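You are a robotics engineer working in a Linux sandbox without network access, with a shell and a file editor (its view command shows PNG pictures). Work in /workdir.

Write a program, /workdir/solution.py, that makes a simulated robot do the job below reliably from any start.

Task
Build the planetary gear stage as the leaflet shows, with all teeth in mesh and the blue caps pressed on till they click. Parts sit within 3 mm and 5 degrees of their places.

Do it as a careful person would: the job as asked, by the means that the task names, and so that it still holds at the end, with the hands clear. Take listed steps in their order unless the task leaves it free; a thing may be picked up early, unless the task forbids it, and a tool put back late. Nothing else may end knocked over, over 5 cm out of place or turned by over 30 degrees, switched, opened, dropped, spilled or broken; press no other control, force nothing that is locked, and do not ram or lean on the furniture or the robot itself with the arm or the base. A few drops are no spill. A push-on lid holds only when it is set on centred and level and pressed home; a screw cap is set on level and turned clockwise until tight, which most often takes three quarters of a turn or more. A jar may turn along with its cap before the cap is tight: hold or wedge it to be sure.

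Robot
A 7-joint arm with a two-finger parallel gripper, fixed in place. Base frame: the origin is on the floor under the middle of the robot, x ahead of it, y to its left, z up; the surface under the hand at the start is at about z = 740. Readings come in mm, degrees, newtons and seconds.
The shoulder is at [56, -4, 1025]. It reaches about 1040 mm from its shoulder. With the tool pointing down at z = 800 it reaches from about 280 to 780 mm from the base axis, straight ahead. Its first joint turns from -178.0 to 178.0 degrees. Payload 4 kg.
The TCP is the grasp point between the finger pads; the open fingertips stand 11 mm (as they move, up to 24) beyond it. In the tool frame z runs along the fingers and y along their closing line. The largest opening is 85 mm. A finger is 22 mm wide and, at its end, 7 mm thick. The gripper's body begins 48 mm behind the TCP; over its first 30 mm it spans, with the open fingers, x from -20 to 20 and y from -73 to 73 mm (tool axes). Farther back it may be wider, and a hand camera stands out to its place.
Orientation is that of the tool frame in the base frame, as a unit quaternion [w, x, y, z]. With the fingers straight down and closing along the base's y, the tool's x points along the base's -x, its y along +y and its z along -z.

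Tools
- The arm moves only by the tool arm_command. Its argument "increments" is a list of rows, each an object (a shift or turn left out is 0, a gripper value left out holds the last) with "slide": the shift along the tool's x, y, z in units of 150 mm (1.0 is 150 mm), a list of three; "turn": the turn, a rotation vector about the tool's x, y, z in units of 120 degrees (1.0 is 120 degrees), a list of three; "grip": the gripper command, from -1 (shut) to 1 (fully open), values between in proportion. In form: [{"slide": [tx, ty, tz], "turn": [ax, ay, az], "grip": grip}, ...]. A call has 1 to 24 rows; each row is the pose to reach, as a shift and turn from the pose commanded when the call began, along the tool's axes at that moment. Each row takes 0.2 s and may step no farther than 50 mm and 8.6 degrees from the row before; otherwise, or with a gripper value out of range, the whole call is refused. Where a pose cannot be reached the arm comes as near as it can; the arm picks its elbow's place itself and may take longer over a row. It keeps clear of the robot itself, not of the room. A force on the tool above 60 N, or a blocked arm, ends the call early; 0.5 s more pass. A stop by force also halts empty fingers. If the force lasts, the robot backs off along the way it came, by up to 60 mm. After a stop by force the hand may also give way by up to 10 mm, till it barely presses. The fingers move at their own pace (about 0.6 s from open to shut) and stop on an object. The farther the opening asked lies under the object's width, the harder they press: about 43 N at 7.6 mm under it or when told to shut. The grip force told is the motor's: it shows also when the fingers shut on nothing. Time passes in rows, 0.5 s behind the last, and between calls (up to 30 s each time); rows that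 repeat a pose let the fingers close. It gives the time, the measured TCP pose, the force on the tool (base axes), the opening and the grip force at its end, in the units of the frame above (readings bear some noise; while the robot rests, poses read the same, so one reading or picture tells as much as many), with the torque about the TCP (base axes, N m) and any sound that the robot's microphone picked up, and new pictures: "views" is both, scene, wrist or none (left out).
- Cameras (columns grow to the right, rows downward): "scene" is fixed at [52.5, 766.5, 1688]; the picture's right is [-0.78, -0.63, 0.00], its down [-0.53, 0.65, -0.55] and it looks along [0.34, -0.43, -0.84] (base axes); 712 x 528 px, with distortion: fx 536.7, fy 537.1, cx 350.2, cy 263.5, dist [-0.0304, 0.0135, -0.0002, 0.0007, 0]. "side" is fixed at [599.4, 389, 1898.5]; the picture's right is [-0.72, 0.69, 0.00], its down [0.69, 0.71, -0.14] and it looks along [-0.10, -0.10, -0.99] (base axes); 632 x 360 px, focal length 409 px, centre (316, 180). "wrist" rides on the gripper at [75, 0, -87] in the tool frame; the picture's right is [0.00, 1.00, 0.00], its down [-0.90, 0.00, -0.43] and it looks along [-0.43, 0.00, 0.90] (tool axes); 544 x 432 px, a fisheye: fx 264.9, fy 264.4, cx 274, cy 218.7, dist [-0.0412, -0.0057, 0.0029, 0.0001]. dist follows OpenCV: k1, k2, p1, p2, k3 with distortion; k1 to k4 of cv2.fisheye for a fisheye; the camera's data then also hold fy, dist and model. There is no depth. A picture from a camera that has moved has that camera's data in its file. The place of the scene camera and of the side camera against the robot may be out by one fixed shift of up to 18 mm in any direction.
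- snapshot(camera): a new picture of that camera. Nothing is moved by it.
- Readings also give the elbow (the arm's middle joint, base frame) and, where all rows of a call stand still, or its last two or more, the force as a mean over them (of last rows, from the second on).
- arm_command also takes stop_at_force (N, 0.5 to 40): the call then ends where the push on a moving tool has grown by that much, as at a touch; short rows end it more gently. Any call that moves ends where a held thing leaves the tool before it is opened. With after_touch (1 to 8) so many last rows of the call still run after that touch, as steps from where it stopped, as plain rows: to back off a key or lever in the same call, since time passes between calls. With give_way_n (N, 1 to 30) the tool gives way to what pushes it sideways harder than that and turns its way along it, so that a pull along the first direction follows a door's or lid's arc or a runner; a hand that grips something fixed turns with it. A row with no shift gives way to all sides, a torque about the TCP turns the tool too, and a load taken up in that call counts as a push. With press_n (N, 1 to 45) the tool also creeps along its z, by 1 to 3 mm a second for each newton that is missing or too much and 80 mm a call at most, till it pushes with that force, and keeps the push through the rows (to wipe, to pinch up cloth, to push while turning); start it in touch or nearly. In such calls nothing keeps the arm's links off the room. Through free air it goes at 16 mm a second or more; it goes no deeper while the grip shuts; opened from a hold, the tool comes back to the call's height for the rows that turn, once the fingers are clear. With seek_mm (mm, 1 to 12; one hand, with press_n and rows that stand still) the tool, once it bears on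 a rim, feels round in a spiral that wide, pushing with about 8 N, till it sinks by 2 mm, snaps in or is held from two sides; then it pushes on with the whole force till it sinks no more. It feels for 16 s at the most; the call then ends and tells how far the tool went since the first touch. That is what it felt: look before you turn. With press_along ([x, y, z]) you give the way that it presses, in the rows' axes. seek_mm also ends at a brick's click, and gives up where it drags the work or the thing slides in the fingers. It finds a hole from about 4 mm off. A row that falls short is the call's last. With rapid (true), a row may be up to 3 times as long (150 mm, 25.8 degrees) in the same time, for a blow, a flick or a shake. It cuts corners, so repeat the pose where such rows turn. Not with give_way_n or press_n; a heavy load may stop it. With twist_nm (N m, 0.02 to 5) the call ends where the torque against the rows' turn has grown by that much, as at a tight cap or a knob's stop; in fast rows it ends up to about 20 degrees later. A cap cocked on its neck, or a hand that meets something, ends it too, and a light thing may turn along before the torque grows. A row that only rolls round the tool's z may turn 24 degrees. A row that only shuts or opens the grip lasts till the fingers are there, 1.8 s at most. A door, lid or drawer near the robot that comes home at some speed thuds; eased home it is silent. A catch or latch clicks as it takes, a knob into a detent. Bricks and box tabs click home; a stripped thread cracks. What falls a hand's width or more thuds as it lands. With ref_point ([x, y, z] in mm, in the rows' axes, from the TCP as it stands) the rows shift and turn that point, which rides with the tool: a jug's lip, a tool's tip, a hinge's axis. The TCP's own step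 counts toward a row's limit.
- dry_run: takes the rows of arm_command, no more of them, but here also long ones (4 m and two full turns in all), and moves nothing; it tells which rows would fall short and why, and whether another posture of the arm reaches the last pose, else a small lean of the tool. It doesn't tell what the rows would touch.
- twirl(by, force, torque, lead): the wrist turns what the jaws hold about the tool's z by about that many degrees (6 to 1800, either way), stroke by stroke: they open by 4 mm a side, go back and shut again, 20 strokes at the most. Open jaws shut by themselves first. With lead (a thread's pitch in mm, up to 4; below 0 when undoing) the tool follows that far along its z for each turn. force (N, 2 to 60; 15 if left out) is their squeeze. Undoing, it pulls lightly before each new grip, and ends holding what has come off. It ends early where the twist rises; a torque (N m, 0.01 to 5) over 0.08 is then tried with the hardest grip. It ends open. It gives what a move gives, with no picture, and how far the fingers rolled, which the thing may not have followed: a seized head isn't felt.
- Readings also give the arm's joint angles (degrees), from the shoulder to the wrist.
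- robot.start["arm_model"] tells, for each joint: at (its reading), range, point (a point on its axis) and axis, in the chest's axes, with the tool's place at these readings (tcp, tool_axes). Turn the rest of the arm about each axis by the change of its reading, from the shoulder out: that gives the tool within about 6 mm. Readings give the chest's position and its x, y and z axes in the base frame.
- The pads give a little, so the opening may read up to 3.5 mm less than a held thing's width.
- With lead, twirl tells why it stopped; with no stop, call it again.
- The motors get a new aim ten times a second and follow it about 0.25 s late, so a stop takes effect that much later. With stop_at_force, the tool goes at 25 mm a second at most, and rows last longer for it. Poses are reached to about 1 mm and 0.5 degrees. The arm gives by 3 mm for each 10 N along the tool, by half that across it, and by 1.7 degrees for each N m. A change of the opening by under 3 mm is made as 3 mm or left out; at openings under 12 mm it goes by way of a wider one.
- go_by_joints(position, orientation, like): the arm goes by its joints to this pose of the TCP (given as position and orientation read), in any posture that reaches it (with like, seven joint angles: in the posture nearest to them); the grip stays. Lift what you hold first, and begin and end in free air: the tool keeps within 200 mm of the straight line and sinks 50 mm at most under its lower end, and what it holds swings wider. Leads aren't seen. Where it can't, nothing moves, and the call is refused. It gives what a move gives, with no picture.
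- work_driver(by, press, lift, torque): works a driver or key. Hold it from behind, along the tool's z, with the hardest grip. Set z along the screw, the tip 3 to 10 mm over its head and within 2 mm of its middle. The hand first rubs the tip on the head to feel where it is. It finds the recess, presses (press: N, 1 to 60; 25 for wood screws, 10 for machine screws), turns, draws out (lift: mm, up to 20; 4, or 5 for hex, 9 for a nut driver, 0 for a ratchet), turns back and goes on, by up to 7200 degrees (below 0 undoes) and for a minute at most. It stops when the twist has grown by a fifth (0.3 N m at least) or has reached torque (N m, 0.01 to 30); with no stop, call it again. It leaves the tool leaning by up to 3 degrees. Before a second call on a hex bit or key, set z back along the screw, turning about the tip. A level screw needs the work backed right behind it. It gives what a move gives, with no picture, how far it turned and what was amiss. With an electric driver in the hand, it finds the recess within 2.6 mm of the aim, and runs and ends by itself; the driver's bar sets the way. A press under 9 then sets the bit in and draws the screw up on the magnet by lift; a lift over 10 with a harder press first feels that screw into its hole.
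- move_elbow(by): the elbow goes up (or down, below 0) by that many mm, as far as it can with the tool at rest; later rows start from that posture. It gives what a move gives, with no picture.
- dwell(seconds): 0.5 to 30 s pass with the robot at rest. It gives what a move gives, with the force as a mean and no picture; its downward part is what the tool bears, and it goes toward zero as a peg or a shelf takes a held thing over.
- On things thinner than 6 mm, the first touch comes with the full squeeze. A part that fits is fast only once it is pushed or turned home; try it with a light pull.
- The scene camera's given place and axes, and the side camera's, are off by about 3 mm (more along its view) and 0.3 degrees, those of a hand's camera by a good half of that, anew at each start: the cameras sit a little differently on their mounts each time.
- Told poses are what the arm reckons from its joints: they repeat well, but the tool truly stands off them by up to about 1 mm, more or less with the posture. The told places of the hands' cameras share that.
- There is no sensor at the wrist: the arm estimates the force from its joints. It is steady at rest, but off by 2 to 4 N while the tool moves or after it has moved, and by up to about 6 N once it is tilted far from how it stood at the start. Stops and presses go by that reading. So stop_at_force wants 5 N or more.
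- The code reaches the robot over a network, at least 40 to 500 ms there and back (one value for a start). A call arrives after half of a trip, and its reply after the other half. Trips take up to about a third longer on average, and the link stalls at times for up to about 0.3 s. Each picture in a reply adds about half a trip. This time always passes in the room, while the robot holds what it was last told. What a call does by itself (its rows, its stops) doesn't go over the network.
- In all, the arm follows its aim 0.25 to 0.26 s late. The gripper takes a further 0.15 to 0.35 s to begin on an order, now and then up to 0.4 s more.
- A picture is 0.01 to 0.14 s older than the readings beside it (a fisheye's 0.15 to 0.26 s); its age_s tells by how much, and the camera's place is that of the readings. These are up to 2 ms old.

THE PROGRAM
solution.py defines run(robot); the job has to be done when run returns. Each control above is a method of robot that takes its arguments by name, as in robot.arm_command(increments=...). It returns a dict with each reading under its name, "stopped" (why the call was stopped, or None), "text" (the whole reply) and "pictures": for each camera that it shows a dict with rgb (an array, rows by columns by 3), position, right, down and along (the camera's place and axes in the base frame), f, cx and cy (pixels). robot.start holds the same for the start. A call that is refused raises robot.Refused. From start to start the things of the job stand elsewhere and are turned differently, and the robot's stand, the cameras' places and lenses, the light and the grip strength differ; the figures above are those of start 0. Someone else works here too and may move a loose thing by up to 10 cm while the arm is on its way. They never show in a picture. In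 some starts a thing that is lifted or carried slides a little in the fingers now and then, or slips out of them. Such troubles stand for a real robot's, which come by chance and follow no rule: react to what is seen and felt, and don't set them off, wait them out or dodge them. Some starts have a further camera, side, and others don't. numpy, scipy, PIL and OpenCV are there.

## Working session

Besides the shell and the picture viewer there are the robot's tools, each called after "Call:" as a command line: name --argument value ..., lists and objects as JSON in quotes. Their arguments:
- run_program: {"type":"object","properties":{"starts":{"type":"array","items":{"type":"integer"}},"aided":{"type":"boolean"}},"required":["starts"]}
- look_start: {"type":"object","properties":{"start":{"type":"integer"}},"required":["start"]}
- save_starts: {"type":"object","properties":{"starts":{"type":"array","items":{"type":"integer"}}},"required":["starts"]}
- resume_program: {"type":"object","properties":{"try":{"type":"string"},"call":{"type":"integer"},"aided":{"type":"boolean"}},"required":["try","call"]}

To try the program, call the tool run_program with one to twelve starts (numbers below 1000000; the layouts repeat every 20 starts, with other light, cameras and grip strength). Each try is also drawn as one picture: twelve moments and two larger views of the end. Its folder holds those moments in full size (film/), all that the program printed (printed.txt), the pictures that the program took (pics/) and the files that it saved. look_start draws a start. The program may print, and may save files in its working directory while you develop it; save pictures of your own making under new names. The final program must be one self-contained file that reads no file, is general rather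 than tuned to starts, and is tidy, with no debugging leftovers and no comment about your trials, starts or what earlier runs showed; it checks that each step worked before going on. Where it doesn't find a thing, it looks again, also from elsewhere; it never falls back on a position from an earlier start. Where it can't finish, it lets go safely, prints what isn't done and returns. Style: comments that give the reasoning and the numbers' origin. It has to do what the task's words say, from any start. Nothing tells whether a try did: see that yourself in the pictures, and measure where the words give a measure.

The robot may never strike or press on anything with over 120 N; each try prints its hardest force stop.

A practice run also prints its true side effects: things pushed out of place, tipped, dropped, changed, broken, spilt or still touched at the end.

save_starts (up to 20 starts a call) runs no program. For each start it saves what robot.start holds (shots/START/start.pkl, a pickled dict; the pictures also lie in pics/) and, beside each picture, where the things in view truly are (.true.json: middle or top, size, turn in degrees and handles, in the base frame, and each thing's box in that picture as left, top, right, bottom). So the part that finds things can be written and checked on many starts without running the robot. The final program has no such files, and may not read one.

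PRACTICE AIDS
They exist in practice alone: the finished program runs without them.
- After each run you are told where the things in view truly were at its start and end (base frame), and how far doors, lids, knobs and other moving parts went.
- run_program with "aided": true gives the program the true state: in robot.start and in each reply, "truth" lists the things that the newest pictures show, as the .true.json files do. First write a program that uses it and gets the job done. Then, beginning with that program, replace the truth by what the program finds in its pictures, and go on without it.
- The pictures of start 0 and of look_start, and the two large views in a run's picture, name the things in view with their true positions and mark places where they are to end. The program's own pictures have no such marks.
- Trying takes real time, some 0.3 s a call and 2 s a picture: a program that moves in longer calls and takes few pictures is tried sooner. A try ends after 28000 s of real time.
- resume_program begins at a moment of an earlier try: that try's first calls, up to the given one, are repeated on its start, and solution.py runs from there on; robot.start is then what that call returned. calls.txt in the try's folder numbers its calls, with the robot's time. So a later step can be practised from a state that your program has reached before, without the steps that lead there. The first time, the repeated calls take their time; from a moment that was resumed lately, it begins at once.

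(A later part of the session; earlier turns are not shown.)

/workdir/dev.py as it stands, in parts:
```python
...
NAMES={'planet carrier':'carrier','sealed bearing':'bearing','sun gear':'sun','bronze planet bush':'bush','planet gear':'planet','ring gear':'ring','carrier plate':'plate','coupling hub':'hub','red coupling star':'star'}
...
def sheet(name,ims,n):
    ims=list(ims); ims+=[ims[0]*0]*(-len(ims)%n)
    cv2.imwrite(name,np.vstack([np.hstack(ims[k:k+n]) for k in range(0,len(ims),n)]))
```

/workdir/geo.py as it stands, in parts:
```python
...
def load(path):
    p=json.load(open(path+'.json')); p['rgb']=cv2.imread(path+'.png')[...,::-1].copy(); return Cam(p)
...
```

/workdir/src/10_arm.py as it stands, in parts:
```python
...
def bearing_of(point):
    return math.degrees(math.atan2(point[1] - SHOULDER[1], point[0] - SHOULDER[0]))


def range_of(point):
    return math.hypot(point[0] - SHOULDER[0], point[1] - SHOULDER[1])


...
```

View /workdir/v/a.png

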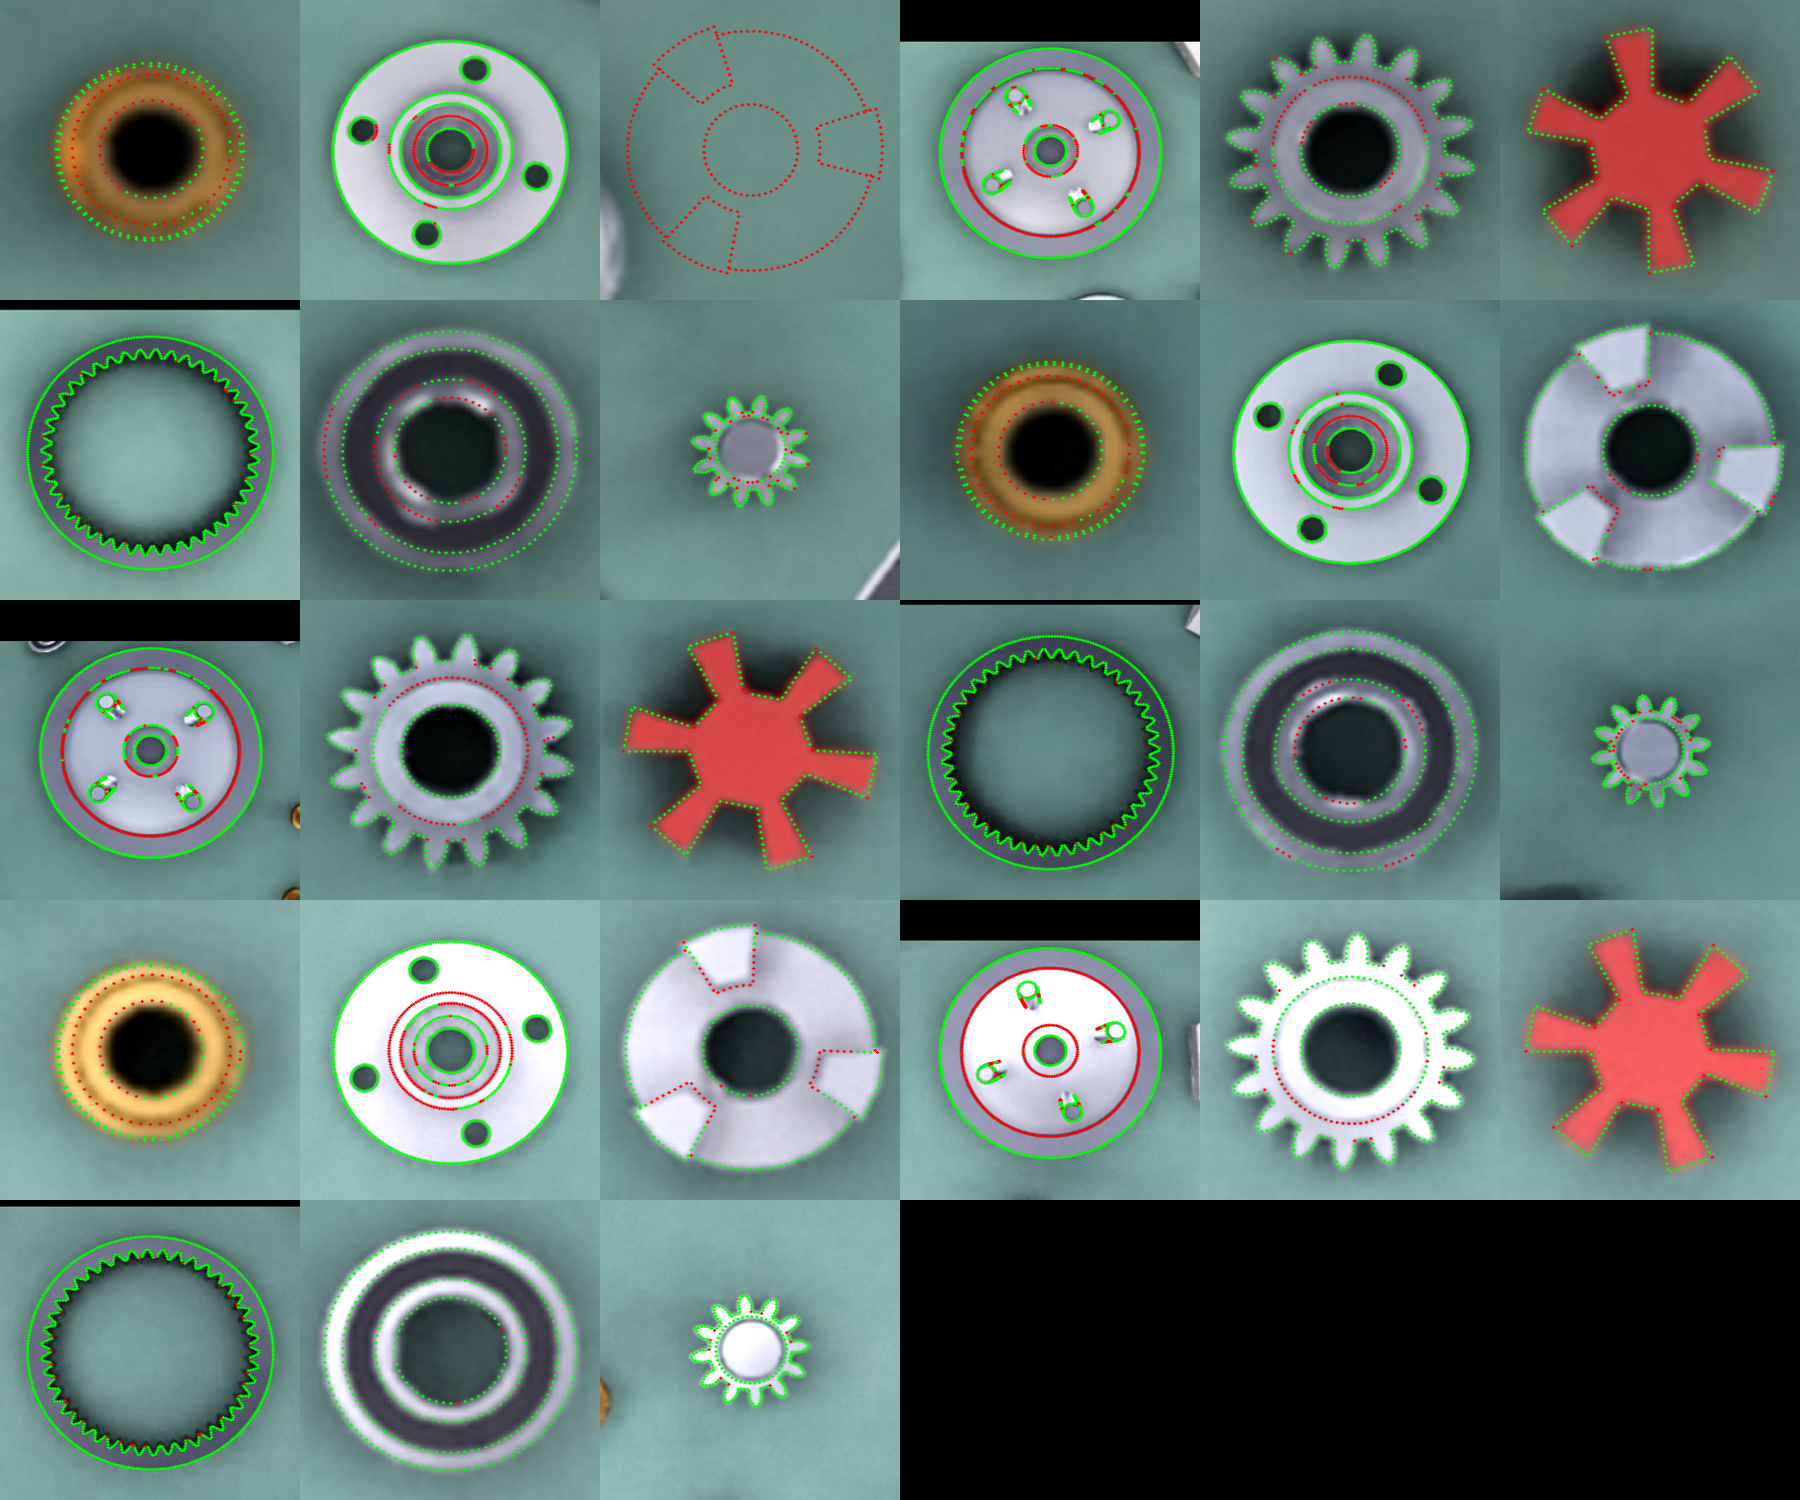

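```bash
cd /workdir && ls && cat src/10_arm.py src/20_shapes.py
```

```text
arm0.py
close.pkl
data
dev.py
geo.py
meas.py
n1.py
n2.py
n3.py
n4.py
n5.py
n6.py
pics
runs
sheet.py
shots
solution.py
src
start0
t1.py
v
import math

import cv2
import numpy as np
from scipy import ndimage
from scipy.spatial.transform import Rotation

BENCH_Z = 740.0
SHOULDER = np.array([60.0, 0.0, 1025.0])
CAMERA_AT = np.array([75.0, 0.0, -87.0])
UP = np.array([0.0, 0.0, 1.0])


def wrap(angle, period=360.0):
    return (angle + period / 2) % period - period / 2


def towards(angle):
    return np.array([math.cos(math.radians(angle)), math.sin(math.radians(angle)), 0.0])


def spin(vector):
    return Rotation.from_rotvec(np.asarray(vector, float), degrees=True).as_matrix()


def spin_of(matrix):
    return Rotation.from_matrix(matrix).as_rotvec(degrees=True)


def bearing_of(point):
    return math.degrees(math.atan2(point[1] - SHOULDER[1], point[0] - SHOULDER[0]))


def range_of(point):
    return math.hypot(point[0] - SHOULDER[0], point[1] - SHOULDER[1])


def polar(distance, bearing, z):
    return np.array([*(SHOULDER + distance * towards(bearing))[:2], z])


def hand_axes(heading, lean=0.0):
    return spin([0, 0, heading]) @ spin([0, -lean, 0]) @ np.diag([1.0, -1.0, -1.0])


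def tip_length(opening):
    return float(np.interp(opening, [17, 30, 43, 64, 85], [24.0, 23.6, 22.1, 17.8, 11.0]))


def grip_value(opening):
    return float(np.interp(opening, [0, 3.6, 8.5, 17.0, 30.0, 42.4, 64.2, 85],
                           [-1, -0.9, -0.8, -0.6, -0.3, 0, 0.5, 1]))


class Arm:
    def __init__(self, robot):
        self.robot = robot
        self.read(robot.start)

    def read(self, reply):
        w, x, y, z = reply["orientation"]
        self.reply = reply
        self.p = np.array(reply["position"], float)
        self.R = Rotation.from_quat([x, y, z, w]).as_matrix()
        self.opening = reply["gripper_width"]
        return reply

    def reset_aim(self):
        self.aim_p, self.aim_R, self.samples = self.p.copy(), self.R.copy(), 1

    def raise_elbow(self, position):
        self.heading, self.lean = bearing_of(position), 0.0
        x, y, z, w = Rotation.from_matrix(hand_axes(self.heading)).as_quat()
        self.read(self.robot.go_by_joints(position=[float(v) for v in position], orientation=[w, x, y, z],
                                          like=[-self.heading, 20, 0, 90, 0, 70, 0]))
        self.aim_p, self.aim_R, self.samples = np.array(position, float), hand_axes(self.heading), 6

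    def send(self, poses, opening=None, **options):
        rows = []
        for p, R in poses:
            rows.append({"slide": (self.aim_R.T @ (p - self.aim_p) / 150).tolist(),
                         "turn": (spin_of(self.aim_R.T @ R) / 120).tolist()})
            if opening is not None:
                rows[-1]["grip"] = grip_value(opening)
        reply = self.read(self.robot.arm_command(increments=rows, **options))
        p, R = poses[-1]
        if reply["stopped"] or np.linalg.norm(self.p - p) > 5 or "press_n" in options:
            self.reset_aim()
        else:
            self.samples = min(self.samples + 1, 8)
            self.aim_p = p + (self.p - p) / self.samples
            self.aim_R = spin(spin_of(self.R @ R.T) / self.samples) @ R
        return reply

    def path(self, stops, step=44.0):
        poses, last = [], np.array([range_of(self.aim_p), bearing_of(self.aim_p), self.aim_p[2], self.heading, self.lean])
        for p, heading, lean in stops:
            goal = np.array([range_of(p), bearing_of(p), p[2], heading, lean])
            d = goal - last
            length = math.sqrt(d[0] ** 2 + (math.radians(d[1]) * max(goal[0], last[0])) ** 2 + d[2] ** 2)
            count = max(1, math.ceil(max(length / step, math.hypot(d[3], d[4]) / 7.5)))
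            for i in range(1, count + 1):
                v = last + d * i / count
                poses.append((polar(*v[:3]), hand_axes(*v[3:])))
            last = goal
        return poses

    def go(self, *stops, opening=None, look=False):
        poses = self.path(stops)
        self.heading, self.lean = stops[-1][1:]
        if look:
            poses += poses[-1:] * 2
        while poses:
            now, poses = poses[:22], poses[22:]
            reply = self.send(now, opening, **({"views": "wrist"} if look and not poses else {}))
        return reply


class Pose:
    """Place and axes of a thing; a part's origin is the middle of its underside."""

    def __init__(self, p, R=None):
        self.p = np.array(p, float)
        self.R = np.eye(3) if R is None else R

    def __matmul__(self, other):
        return Pose(self.p + self.R @ other.p, self.R @ other.R)

    def inverse(self):
        return Pose(-self.R.T @ self.p, self.R.T)

    def place(self, points):
        return points @ self.R.T + self.p

    def local(self, points):
        return (points - self.p) @ self.R

    @property
    def yaw(self):
        return math.degrees(math.atan2(self.R[1, 0], self.R[0, 0]))

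    @property
    def tilt(self):
        return math.degrees(math.acos(np.clip(self.R[2, 2], -1, 1)))


def upright(p, yaw=0.0):
    return Pose(p, spin([0, 0, yaw]))


def circle(radius, centre=(0, 0)):
    a = np.linspace(0, 2 * math.pi, 180, endpoint=False)
    return np.stack([np.cos(a), np.sin(a)], 1) * radius + centre[:2]


def toothed(count, flank):
    """Outline with a tooth on the x axis; flank lists (radius, half width) from root to tip."""
    side = [(r, math.degrees(math.asin(w / r))) for r, w in flank]
    tooth = [(r, -a) for r, a in side] + side[::-1]
    return np.array([r * towards(a + 360 * k / count)[:2] for k in range(count) for r, a in tooth])


def sector(inner, outer, middle, half):
    arc = np.linspace(-half, half, 5)
    return np.array([outer * towards(middle + a)[:2] for a in arc]
                    + [inner * towards(middle - a)[:2] for a in arc])


def resample(outline, spacing):
    """Evenly spaced points of a closed outline and the outline's direction at each."""
    closed = np.vstack([outline, outline[:1]])
    length = np.r_[0, np.cumsum(np.linalg.norm(np.diff(closed, axis=0), axis=1))]
    at = np.linspace(0, length[-1], max(24, round(length[-1] / spacing)), endpoint=False)
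    point = lambda s: np.stack([np.interp(s % length[-1], length, closed[:, k]) for k in (0, 1)], 1)
    along = point(at + 0.4) - point(at - 0.4)
    return point(at), along / np.linalg.norm(along, axis=1, keepdims=True)


class Step:
    """An outline (anticlockwise) inside which the part is `height` tall.

    sign: +1 if the inside looks brighter than the outside in the part's colour channel, -1 if
    darker, 0 if that changes with the light.  chamfer: how far under the higher face the visible
    edge lies.  wall: (centre, radius) of a round wall whose sides show as edges too, and
    foot: whether its lower edge does.
    """

    def __init__(self, outline, height, sign=0, chamfer=0.3, weight=1.0, wall=None, foot=False, channel=None):
        self.outline, self.height, self.sign, self.chamfer = outline, height, sign, chamfer
        self.weight, self.wall, self.foot, self.channel = weight, wall, foot, channel


def post(radius, height, centre=(0.0, 0.0), **options):
    return Step(circle(radius, centre), height, wall=(np.array(centre[:2], float), radius), **options)


class Shape:
    """A part as stacked outlines: a height map for what it hides, and its edges for fitting."""
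    CELL = 0.25

    def __init__(self, colour, period, steps):
        self.colour, self.period = colour, period
        self.radius = max(np.linalg.norm(s.outline, axis=1).max() for s in steps)
        self.height = max(s.height for s in steps)
        self.half = int(self.radius / self.CELL) + 4
        self.map = np.zeros((2 * self.half + 1,) * 2, np.float32)
        self.walls, edges = [], []
        for s in steps:
            points, along = resample(s.outline, max(1.0, self.radius / 45))
            around = float(np.median(self.top(points + 0.6 * np.stack([along[:, 1], -along[:, 0]], 1))))
            cv2.fillPoly(self.map, [np.round((s.outline / self.CELL + self.half) * 16).astype(np.int32)],
                         float(s.height), shift=4)
            traits = [s.sign, s.weight, CHANNELS.index(s.channel or colour)]
            for z in [max(around, s.height) - s.chamfer] + [around + 0.3] * s.foot:
                edges.append(np.column_stack([points, np.full(len(points), z), along, np.zeros(len(points)),
                                              np.tile(traits, (len(points), 1))]))
            if s.wall:
                self.walls.append((*s.wall, around + 1.5, s.height - s.chamfer - 1.0, traits))
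        self.rims = np.vstack(edges)
        # Shrunk a little, so that no edge counts as hidden by the very wall that it lies on.
        self.map = cv2.erode(self.map, cv2.getStructuringElement(cv2.MORPH_ELLIPSE, (5, 5)))

    def top(self, points):
        cells = np.clip(np.rint(points[..., :2] / self.CELL).astype(int) + self.half, 0, 2 * self.half)
        return self.map[cells[..., 1], cells[..., 0]]

    def hides(self, points, eye):
        """Which of the points (part's frame) this part hides from an eye above it."""
        rise = np.arange(0.7, self.height + 1, 1.5)
        z = np.maximum(points[:, 2:], 0) + rise
        along = (z - points[:, 2:]) / np.maximum(eye[2] - points[:, 2:], 1e-6)
        return (self.top(points[:, None] + along[..., None] * (eye - points)[:, None]) > z).any(1)

    def edges(self, eye):
        """Rows of (point, direction, sign, weight, channel) that show from this eye (part's frame)."""
        rows = [self.rims]
        for centre, radius, low, high, traits in self.walls:
            away = eye[:2] - centre
            distance = np.linalg.norm(away)
            if distance < 3 * radius:
                continue
            z = np.arange(low, high, 1.5)
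            for side in (1, -1):
                angle = math.degrees(math.atan2(away[1], away[0]) + side * math.acos(radius / distance))
                row = [*(centre + radius * towards(angle)[:2]), 0, 0, 0, side, *traits]
                rows.append(np.tile(row, (len(z), 1)) + np.outer(z, np.eye(9)[2]))
        rows = np.vstack(rows)
        return rows[~self.hides(rows[:, :3], eye)]


# Weights of red, green and blue, each divided by the mat's own, that set a material off from the mat.
CHANNEL_WEIGHTS = {"steel": (0.7, -0.3, 0.3), "dark": (1.5, -3.0, 1.5), "bronze": (1.0, -0.3, -0.5),
                   "blue": (-0.2, -0.8, 1.0), "red": (0.8, -0.6, 0.0)}
CHANNELS = list(CHANNEL_WEIGHTS)

PIN_CIRCLE = 35.0
PIN_ANGLES = (0, 90, 180, 270)
SHAPES = {
    "carrier": Shape("steel", 90, [
        Step(circle(75), 24, +1, channel="dark"), Step(circle(59), 18), Step(circle(18), 13, weight=0.3),
        Step(circle(10.7), 8, -1),
        *[post(5, 66, PIN_CIRCLE * towards(a), chamfer=1.2) for a in PIN_ANGLES]]),
    "bearing": Shape("steel", 0, [
        Step(circle(17.5), 11, +1, weight=0.5), Step(circle(14.9), 10.8, -1, chamfer=0.1),
        Step(circle(10.4), 11, +1, chamfer=0.1), Step(circle(7.7), 0, -1, weight=0.5)]),
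    "sun": Shape("steel", 30, [
        Step(toothed(12, [(11.9, 1.55), (14, 1.85), (15.2, 1.65), (17.1, 0.5)]), 25, +1),
        Step(circle(7.4), 75, chamfer=1.0)]),
    "bush": Shape("bronze", 0, [
        post(11, 6, sign=+1, foot=True, weight=0.5), post(8, 31, sign=+1, chamfer=0.8, weight=0.5),
        Step(circle(5.2), 0, -1)]),
    "planet": Shape("steel", 22.5, [
        Step(toothed(16, [(16.9, 1.8), (18.8, 1.9), (20.2, 1.65), (22.1, 0.55)]), 14, +1),
        Step(circle(13), 24, weight=0.3), Step(circle(8.2), 0, -1)]),
    "ring": Shape("dark", 360 / 44, [
        Step(circle(66), 16, +1),
        Step(toothed(44, [(52.8, 3.05), (55.2, 2.1), (58, 0.7)]), 0, -1)]),
    "plate": Shape("steel", 90, [
        Step(circle(46), 5, +1), Step(circle(22), 18, +1, weight=0.4), Step(circle(17.8), 12, -1, weight=0.6),
        Step(circle(13.5), 5, weight=0.1), Step(circle(9), 0, -1, weight=0.5),
        *[Step(circle(5.4, PIN_CIRCLE * towards(a)), 0, -1) for a in PIN_ANGLES]]),
    "cap": Shape("blue", 0, [post(9, 12, sign=+1, foot=True), Step(circle(6), 14, weight=0.2, chamfer=0.0)]),
    "hub": Shape("steel", 120, [
        post(20, 18, sign=+1), Step(circle(7.6), 0, -1),
        *[Step(sector(10.3, 19.9, a, 16), 29, +1, weight=0.7) for a in (0, 120, 240)]]),
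    "star": Shape("red", 60, [Step(toothed(6, [(9.7, 2.0), (20.1, 3.8)]), 13, +1, chamfer=0.1)]),
}
```

```bash
cd /workdir && cat src/30_view.py dev.py n6.py t1.py
```

```text
def hand_boxes(opening, margin):
    """The fingers and their linkage as (low corner, high corner) in the tool frame."""
    half, tip = opening / 2, tip_length(opening)
    boxes = [((-11, half, tip - 38), (11, half + 8, tip)), ((-11, -half - 8, tip - 38), (11, -half, tip)),
             ((-20, -80, -120), (20, 80, tip - 37))]
    return [(np.array(low) - margin, np.array(high) + margin) for low, high in boxes]


class View:
    """One picture of the wrist camera, with the camera's and the hand's pose at that moment."""

    def __init__(self, picture, tool, opening, mount):
        axes = np.array([picture["right"], picture["down"], picture["along"]], float).T
        self.told = Pose(picture["position"], Rotation.from_matrix(axes).as_matrix())
        self.camera = self.told @ mount
        self.tool, self.opening = tool, opening
        self.focus = np.array([picture["f"], picture["fy"]])
        self.middle = np.array([picture["cx"], picture["cy"]])
        self.lens = np.array(picture["dist"], float)
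        self.rgb = np.asarray(picture["rgb"], np.float32)
        self.size = np.array(self.rgb.shape[1::-1])
        smooth = cv2.GaussianBlur(self.rgb, (0, 0), 0.9) + 8
        red, blue = np.log(smooth[..., 0] / smooth[..., 1]), np.log(smooth[..., 2] / smooth[..., 1])
        # The green mat is the grey card: colours are taken relative to it, which removes the cast.
        mat = (red < -0.12) & (blue < 0.12) & (red + blue < -0.18) & (smooth[..., 1] > 50)
        if mat.sum() < 500:
            mat = smooth[..., 1] > 20
        self.red, self.blue = red - np.median(red[mat]), blue - np.median(blue[mat])
        self.balanced = self.rgb / np.median(self.rgb[mat], axis=0)
        self.slopes = {}

    def bend(self, angle):
        return angle * (1 + angle ** 2 * np.polyval(self.lens[::-1], angle ** 2))

    def project(self, points):
        local = self.camera.local(points)
        off = np.maximum(np.hypot(local[..., 0], local[..., 1]), 1e-9)
        angle = np.minimum(np.arctan2(off, local[..., 2]), 1.5)
        return local[..., :2] * (self.bend(angle) / off)[..., None] * self.focus + self.middle

    def rays(self, pixels):
        flat = (pixels - self.middle) / self.focus
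        off = np.maximum(np.linalg.norm(flat, axis=-1), 1e-9)
        angle = np.interp(off, self.bend(np.linspace(0, 1.5, 600)), np.linspace(0, 1.5, 600))
        local = np.concatenate([flat * (np.sin(angle) / off)[..., None], np.cos(angle)[..., None]], -1)
        return local @ self.camera.R.T

    def on_level(self, pixels, z):
        rays = self.rays(pixels)
        return self.camera.p + rays * ((z - self.camera.p[2]) / np.minimum(rays[..., 2:], -1e-3))

    def shows(self, points, margin=1.0):
        """Which points lie in the fisheye's round picture and not behind the hand."""
        pixels = self.project(points)
        seen = ((pixels > 3) & (pixels < self.size - 4)).all(-1)
        seen &= np.linalg.norm(pixels - self.size / 2, axis=-1) < self.size[0] / 2 - 6
        eye = self.tool.local(self.camera.p)
        way = self.tool.local(points) - eye + 1e-9
        for low, high in hand_boxes(self.opening, margin):
            a, b = (low - eye) / way, (high - eye) / way
            enter, leave = np.minimum(a, b).max(-1), np.maximum(a, b).min(-1)
            seen &= ~((enter < leave) & (enter < 1) & (leave > 0))
        return seen

    def slope(self, channel, blur):
        """Gradient of a colour channel, scaled so that a clear edge gives about 1 at any blur."""
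        if (channel, blur) not in self.slopes:
            image = self.balanced @ np.float32(CHANNEL_WEIGHTS[CHANNELS[channel]])
            image = cv2.GaussianBlur(image, (0, 0), blur) * (math.hypot(blur, 1.0) / 0.08)
            self.slopes[channel, blur] = np.dstack(np.gradient(image)[::-1])
        return self.slopes[channel, blur]

    def slope_at(self, pixels, channels, blur):
        """Gradients at pixels of shape (edges, samples, 2), each edge in its own channel."""
        out = np.zeros(pixels.shape, np.float32)
        for channel in np.unique(channels):
            pick = channels == channel
            out[pick] = cv2.remap(self.slope(int(channel), blur), pixels[pick].astype(np.float32), None,
                                  cv2.INTER_LINEAR)
        return out


class Outline:
    """The edges of a part at a pose, as far as one view shows them."""

    def __init__(self, view, shape, pose, others=(), only=None):
        rows = shape.edges(pose.local(view.camera.p))
        if only:
            rows = rows[only(rows[:, :3])]
        points = pose.place(rows[:, :3])
        seen = view.shows(points)
        for other, at in others:
            seen &= ~other.hides(at.local(points), at.local(view.camera.p))
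        self.view, self.share = view, seen.mean() if len(rows) else 0.0
        self.points, along = points[seen], rows[seen, 3:6] @ pose.R.T
        self.sign, self.weight, self.channel = rows[seen, 6:].T
        self.pixels = view.project(self.points)
        along = view.project(self.points + 0.1 * along) - self.pixels
        along /= np.maximum(np.linalg.norm(along, axis=1, keepdims=True), 1e-9)
        # Seen from above, the inside of an anticlockwise outline is on this side in the picture.
        self.inward = np.stack([along[:, 1], -along[:, 0]], 1)
        self.per_mm = np.stack([(view.project(self.points + 0.1 * e) - self.pixels) * 10 for e in np.eye(3)], -1)

    def strength(self, offsets, blur):
        """How much each edge shows when moved by offsets (edges, samples, 2): below 0 speaks against it."""
        slope = self.view.slope_at(self.pixels[:, None] + offsets, self.channel, blur)
        across = (slope * self.inward[:, None]).sum(-1)
        aside = np.abs(slope[..., 0] * self.inward[:, 1:] - slope[..., 1] * self.inward[:, :1])
        return np.where(self.sign[:, None] == 0, np.abs(across), across * self.sign[:, None]), aside

    def agreement(self, shifts, blur):
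        """Mean edge support, -1 to 1, for each of these shifts of the part (mm, base axes)."""
        if len(self.points) < 12:
            return np.full(len(shifts), -1.0)
        across, aside = self.strength(np.einsum("nij,sj->nsi", self.per_mm, shifts), blur)
        return self.weight @ np.tanh(across - 0.5 * aside * (across > 0)) / self.weight.sum()

    def misfit(self, window):
        """Distance in pixels from each edge to the picture's edge near it, and how far to trust that."""
        steps = np.arange(-window - 0.5, window + 0.51, 0.25)
        across, _ = self.strength(self.inward[:, None] * steps[:, None], 0.7)
        peak = (across[:, 1:-1] >= across[:, :-2]) & (across[:, 1:-1] > across[:, 2:])
        best = (np.where(peak, across[:, 1:-1], 0) * np.exp(-0.5 * (steps[1:-1] / window) ** 2)).argmax(1) + 1
        row = np.arange(len(best))
        height = across[row, best] * peak[row, best - 1]
        # The middle of the slope's hump is steadier than its highest sample.
        hump = np.maximum(across - 0.7 * height[:, None], 0) * (np.abs(steps - steps[best, None]) < 1.1)
        return hump @ steps / np.maximum(hump.sum(1), 1e-6), np.clip(1.5 * height - 0.3, 0, 1)


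def search(view, shape, pose, reach, turn=180.0, others=(), only=None):
    """The best-supported pose within reach mm and turn degrees of this one, and its support."""
    step = max(np.linalg.norm(pose.p - view.camera.p) / view.focus[0], reach / 12)
    line = np.arange(-math.ceil(reach / step), math.ceil(reach / step) + 1) * step
    shifts = np.array([(x, y, 0.0) for x in line for y in line])
    turn = min(turn, shape.period / 2)
    count = math.ceil(math.radians(turn) * min(shape.radius, 45) / max(step, 0.7))
    best = (pose, -1.0)
    for angle in np.linspace(-turn, turn, 2 * count + 1):
        turned = Pose(pose.p, pose.R @ spin([0, 0, angle]))
        support = Outline(view, shape, turned, others, only).agreement(shifts, 0.7)
        if support.max() > best[1]:
            best = (Pose(pose.p + shifts[support.argmax()], turned.R), float(support.max()))
    return best


def refine(views, shape, pose, doubt, others=(), only=None):
    """Least-squares fit of the part's edges, and the share of them that it explains.

    doubt: how far the given pose may be out in x, y, z (mm) and about x, y, z (degrees); 0 is fixed.
    """
    doubt = np.maximum(np.array(doubt, float), 1e-4)
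    moved, found = np.zeros(6), 0.0
    for window in (2.5, 2.0, 1.5, 1.25, 1.0, 1.0):
        normal, pull = np.diag(doubt ** -2), -moved * doubt ** -2
        hits = total = 0.0
        for view in views:
            outline = Outline(view, shape, pose, others, only)
            if len(outline.points) < 12:
                continue
            gap, trust = outline.misfit(window)
            shift = np.einsum("ni,nij->nj", outline.inward, outline.per_mm)
            rows = np.hstack([shift, np.radians(np.cross(outline.points - pose.p, shift))])
            # Neighbouring samples share their errors, so each counts as good to a pixel only.
            weight = outline.weight * trust / (1 + (2.5 * gap / window) ** 2)
            normal += rows.T @ (rows * weight[:, None])
            pull += rows.T @ (gap * weight)
            hits += outline.weight @ ((trust > 0.3) & (np.abs(gap) < 0.8))
            total += outline.weight.sum()
        change = np.linalg.solve(normal, pull)
        moved += change
        pose = Pose(pose.p + change[:3], spin(change[3:]) @ pose.R)
        found = hits / max(total, 1e-6)
    return pose, found
import glob, pickle, json, sys, time
for f in sorted(glob.glob('/workdir/src/[0-8]*.py')):
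    exec(compile(open(f).read(),f,'exec'))
np.set_printoptions(precision=2,suppress=True,linewidth=200)
NAMES={'planet carrier':'carrier','sealed bearing':'bearing','sun gear':'sun','bronze planet bush':'bush','planet gear':'planet','ring gear':'ring','carrier plate':'plate','coupling hub':'hub','red coupling star':'star'}
YAW0={'planet':11.25,'ring':180/44,'star':30}
def view_of(n,mount=None):
    w,x,y,z=n['orientation']
    return View(n['pictures']['wrist'],Pose(n['position'],Rotation.from_quat([x,y,z,w]).as_matrix()),n['gripper_width'],mount or Pose([0,0,0]))
def draw(v,items,centre=None,half=None,size=300,gain=1.2):
    sh,pose=items[0][:2]
    X=pose.place(np.array([0,0,sh.height/2])) if centre is None else np.array(centre,float)
    half=half or max(sh.radius*1.25,sh.height*0.55); uv=v.project(X); s=half*265/np.linalg.norm(X-v.camera.p); k=2*s/size
    im=cv2.warpAffine(np.ascontiguousarray(v.rgb[...,::-1]),np.array([[k,0,uv[0]-s],[0,k,uv[1]-s]]),(size,size),flags=cv2.INTER_CUBIC|cv2.WARP_INVERSE_MAP)
    im=np.clip(im*gain,0,255).astype(np.uint8)
    for it in items:
        o=Outline(v,*it)
        if len(o.points)<2: continue
        gap,tr=o.misfit(1.0)
        for q,g,t in zip((o.pixels-(uv-s))/k,gap,tr):
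            cv2.circle(im,(int(round(q[0]*8)),int(round(q[1]*8))),7,(0,255,0) if t>0.3 and abs(g)<0.8 else (0,0,255),-1,cv2.LINE_AA,3)
    return im
def sheet(name,ims,n):
    ims=list(ims); ims+=[ims[0]*0]*(-len(ims)%n)
    cv2.imwrite(name,np.vstack([np.hstack(ims[k:k+n]) for k in range(0,len(ims),n)]))
from dev import *
ims=[]
for s in (0,1,2,5,6,7,13,15):
    D=pickle.load(open(f'data/s{s}.pkl','rb')); line=''
    for n in sorted(D['close'],key=lambda n:n['truth']['name']):
        t=n['truth']; k=NAMES[t['name']]; sh=SHAPES[k]; v=view_of(n); t0=time.time()
        p0=upright([*t['centre'][:2],740],0)
        p,sc=search(v,sh,p0,5); p,q=refine([v],sh,p,[5,5,2,0,0,5])
        line+=f"\n  {k} {p.p-p0.p} {wrap(p.yaw-t['yaw']-YAW0.get(k,0),sh.period or 1e-9):.1f} sc {sc:.2f} q {q:.2f} {time.time()-t0:.2f}s"
        if s in(1,6,7): ims.append(draw(v,[(sh,p)],size=300))
    print(s,v.tool.local(v.camera.p),line if s in (0,1,13) else '')
sheet('v/a.png',ims,6)
import pickle
def run(robot):
    a=Arm(robot); out={'survey':[],'close':[]}
    T={}
    for t in robot.start['truth'] if isinstance(robot.start['truth'],list) else robot.start['truth']['things']: T[tuple(t['centre'])]=t
    def rec(r,k,**kw):
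        out[k].append(dict(pictures=r['pictures'],position=r['position'],orientation=r['orientation'],gripper_width=r['gripper_width'],**kw))
        if r['stopped'] or 'out of reach' in r['text']: print(r['text'])
    az=[bearing_of(c) for c in T]; lo,hi=min(az),max(az); n=int(np.ceil((hi-lo-20)/30))+1; A=np.linspace(lo+10,hi-10,n)
    a.raise_elbow(polar(420,np.clip(bearing_of(a.p),lo,hi),1000))
    for b in A: rec(a.go((polar(370,b,960),b,0),look=True),'survey')
    for b in A[::-1]: rec(a.go((polar(620,b,950),b,14),look=True),'survey')
    seen=set(); rng=np.random.default_rng(int(abs(a.p[0]*10)))
    for c,t in sorted(T.items(),key=lambda k:bearing_of(k[0])):
        if t['name'] in seen: continue
        seen.add(t['name']); b=bearing_of(c); d=range_of(c); lean=max(0,(d-760)/4); h=b+(rng.uniform(-60,60) if d<640 else 0)
        R=hand_axes(h,lean); top=t['foot_top_z'][1]
        p=np.array([c[0],c[1],0])-R@CAMERA_AT; p[2]=max(top+45,835) if t['name'] not in('planet carrier','ring gear') else 865
        rec(a.go((np.array([*a.aim_p[:2],870]),a.heading,a.lean),(np.array([*p[:2],870]),h,lean),(p,h,lean),look=True),'close',truth=t)
    pickle.dump(out,open('data.pkl','wb'))
```

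View /workdir/start0/pics/000_scene.png

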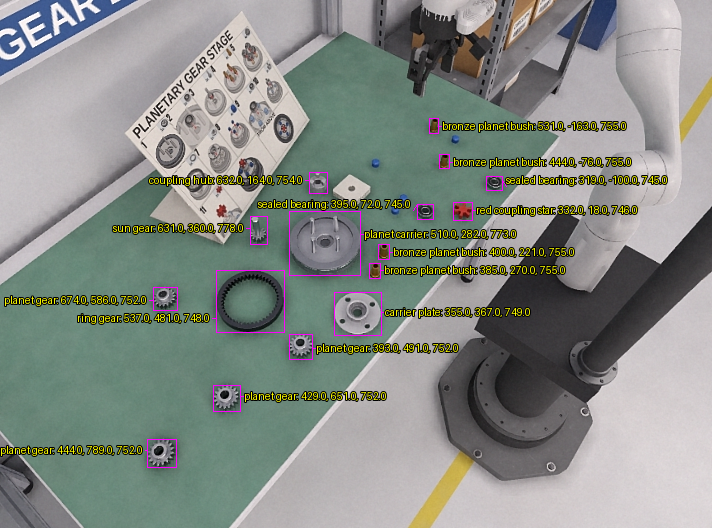

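```bash
cd /workdir && cat > n7.py <<'E'
from dev import *
D=pickle.load(open('data/s1.pkl','rb'))
sheet('v/a.png',[n['pictures']['wrist']['rgb'][...,::-1] for n in D['survey']],3)
print(len(D['survey']))
import os
print(os.listdir('shots/1'),os.listdir('shots/1/pics'))
for s in range(20):
    T={}
    for f in glob.glob(f'shots/{s}/pics/*.true.json'):
        j=json.load(open(f)); 
        for t in (j if isinstance(j,list) else j['things']): T[tuple(t['centre'])]=t
    L=[(NAMES.get(t['name'],t['name']),round(range_of(c)),round(bearing_of(c))) for c,t in T.items()]
    P=np.array([c[:2] for c in T]); R=np.array([SHAPES[l[0]].radius if l[0] in SHAPES else 0 for l in L])
    d=np.linalg.norm(P[:,None]-P,axis=-1)-R-R[:,None]+np.eye(len(P))*999
    print(s,len(L),'mingap %.0f'%d.min(),' '.join(f'{a[:4]}:{b}/{c}' for a,b,c in sorted(L)))
E
python n7.py
```

```text
8
['start.pkl', 'pics'] ['000_wrist.true.json', '000_scene.png', '000_side.true.json', '000_wrist.json', '000_scene.json', '000_scene.true.json', '000_wrist.png', '000_side.json', '000_side.png']
0 16 mingap 29 bear:278/-21 bear:343/12 bush:391/-11 bush:406/33 bush:423/40 bush:498/-19 carr:531/32 hub:595/16 plan:593/56 plan:748/60 plan:849/44 plan:877/64 plat:471/51 ring:677/45 star:273/4 sun:675/32
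1 16 mingap 20 bear:475/11 bear:718/32 bush:490/24 bush:580/0 bush:593/23 bush:674/31 carr:582/39 hub:799/0 plan:397/60 plan:527/73 plan:549/82 plan:727/72 plat:418/43 ring:633/60 star:809/11 sun:412/27
2 16 mingap 31 bear:383/64 bear:520/16 bush:404/45 bush:408/35 bush:670/37 bush:675/7 carr:567/53 hub:472/23 plan:530/96 plan:664/84 plan:680/99 plan:809/77 plat:460/81 ring:667/72 star:444/8 sun:385/53
3 16 mingap 33 bear:530/64 bear:684/28 bush:329/40 bush:475/23 bush:603/-1 bush:821/19 carr:500/41 hub:626/38 plan:356/53 plan:601/91 plan:616/55 plan:747/84 plat:397/68 ring:567/77 star:688/-6 sun:647/21
4 16 mingap 26 bear:390/42 bear:399/56 bush:575/20 bush:611/-4 bush:622/20 bush:675/40 carr:533/44 hub:759/24 plan:508/81 plan:552/89 plan:632/77 plan:649/87 plat:480/67 ring:637/63 star:717/33 sun:702/11
5 16 mingap 31 bear:372/25 bear:428/16 bush:426/-22 bush:435/-15 bush:509/-25 bush:514/6 carr:584/21 hub:600/-29 plan:680/49 plan:736/55 plan:792/48 plan:860/55 plat:516/42 ring:657/35 star:525/-5 sun:679/-12
6 16 mingap 38 bear:519/21 bear:708/57 bush:401/62 bush:404/30 bush:458/54 bush:781/33 carr:581/60 hub:390/49 plan:440/72 plan:697/92 plan:774/102 plan:778/89 plat:593/85 ring:730/77 star:502/39 sun:705/38
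7 16 mingap 31 bear:432/42 bear:668/0 bush:470/29 bush:605/10 bush:657/14 bush:821/13 carr:686/38 hub:531/14 plan:541/40 plan:582/81 plan:658/78 plan:801/65 plat:515/58 ring:701/55 star:810/22 sun:671/9
8 16 mingap 32 bear:411/53 bear:553/9 bush:470/21 bush:591/-3 bush:744/28 bush:791/10 carr:528/45 hub:675/44 plan:473/83 plan:527/72 plan:562/82 plan:649/77 plat:416/71 ring:627/65 star:760/6 sun:383/34
9 16 mingap 33 bear:612/41 bear:833/7 bush:511/19 bush:594/17 bush:624/27 bush:673/40 carr:464/35 hub:651/12 plan:430/66 plan:529/65 plan:639/67 plan:697/45 plat:544/82 ring:650/56 star:717/-1 sun:725/26
10 16 mingap 31 bear:387/67 bear:499/-5 bush:362/15 bush:404/28 bush:459/6 bush:695/31 carr:567/57 hub:387/57 plan:530/94 plan:749/100 plan:773/86 plan:843/77 plat:426/81 ring:642/75 star:548/7 sun:447/35
11 16 mingap 32 bear:413/26 bear:667/35 bush:397/36 bush:568/20 bush:694/7 bush:783/5 carr:527/36 hub:691/43 plan:508/58 plan:529/69 plan:651/67 plan:724/77 plat:394/58 ring:627/56 star:691/15 sun:480/13
12 16 mingap 25 bear:740/46 bear:819/2 bush:384/24 bush:445/21 bush:645/7 bush:705/7 carr:580/40 hub:421/44 plan:491/83 plan:526/73 plan:594/71 plan:824/63 plat:431/60 ring:646/58 star:515/19 sun:603/17
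13 16 mingap 35 bear:393/45 bear:545/7 bush:396/56 bush:451/35 bush:510/42 bush:873/21 carr:645/45 hub:739/24 plan:526/85 plan:671/74 plan:729/82 plan:774/69 plat:486/52 ring:644/61 star:559/-2 sun:585/13
14 16 mingap 25 bear:397/33 bear:652/9 bush:468/25 bush:487/2 bush:502/12 bush:589/4 carr:573/35 hub:480/18 plan:359/74 plan:493/71 plan:597/64 plan:638/70 plat:443/60 ring:571/53 star:696/-12 sun:761/-6
15 16 mingap 29 bear:367/-30 bear:421/-16 bush:409/0 bush:493/-40 bush:641/-18 bush:725/-10 carr:545/17 hub:375/21 plan:415/31 plan:523/53 plan:704/50 plan:870/44 plat:484/40 ring:680/36 star:468/2 sun:555/-17
16 16 mingap 29 bear:404/6 bear:683/1 bush:370/17 bush:478/5 bush:516/-7 bush:691/-8 carr:580/22 hub:598/-9 plan:375/57 plan:439/21 plan:483/64 plan:557/59 plat:371/41 ring:523/44 star:822/-4 sun:447/12
17 16 mingap 31 bear:405/58 bear:468/12 bush:564/2 bush:618/-7 bush:693/35 bush:799/30 carr:530/40 hub:536/12 plan:465/67 plan:582/72 plan:590/82 plan:716/82 plat:719/73 ring:606/59 star:561/25 sun:401/33
18 16 mingap 25 bear:394/6 bear:471/-1 bush:397/20 bush:449/-8 bush:594/-23 bush:697/-7 carr:562/12 hub:680/3 plan:456/19 plan:482/35 plan:724/53 plan:790/37 plat:554/45 ring:654/28 star:621/-16 sun:705/-12
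19 16 mingap 29 bear:434/30 bear:547/1 bush:466/15 bush:594/17 bush:765/0 bush:771/24 carr:573/39 hub:669/5 plan:496/54 plan:589/77 plan:606/88 plan:812/65 plat:403/58 ring:659/57 star:816/3 sun:517/19
```

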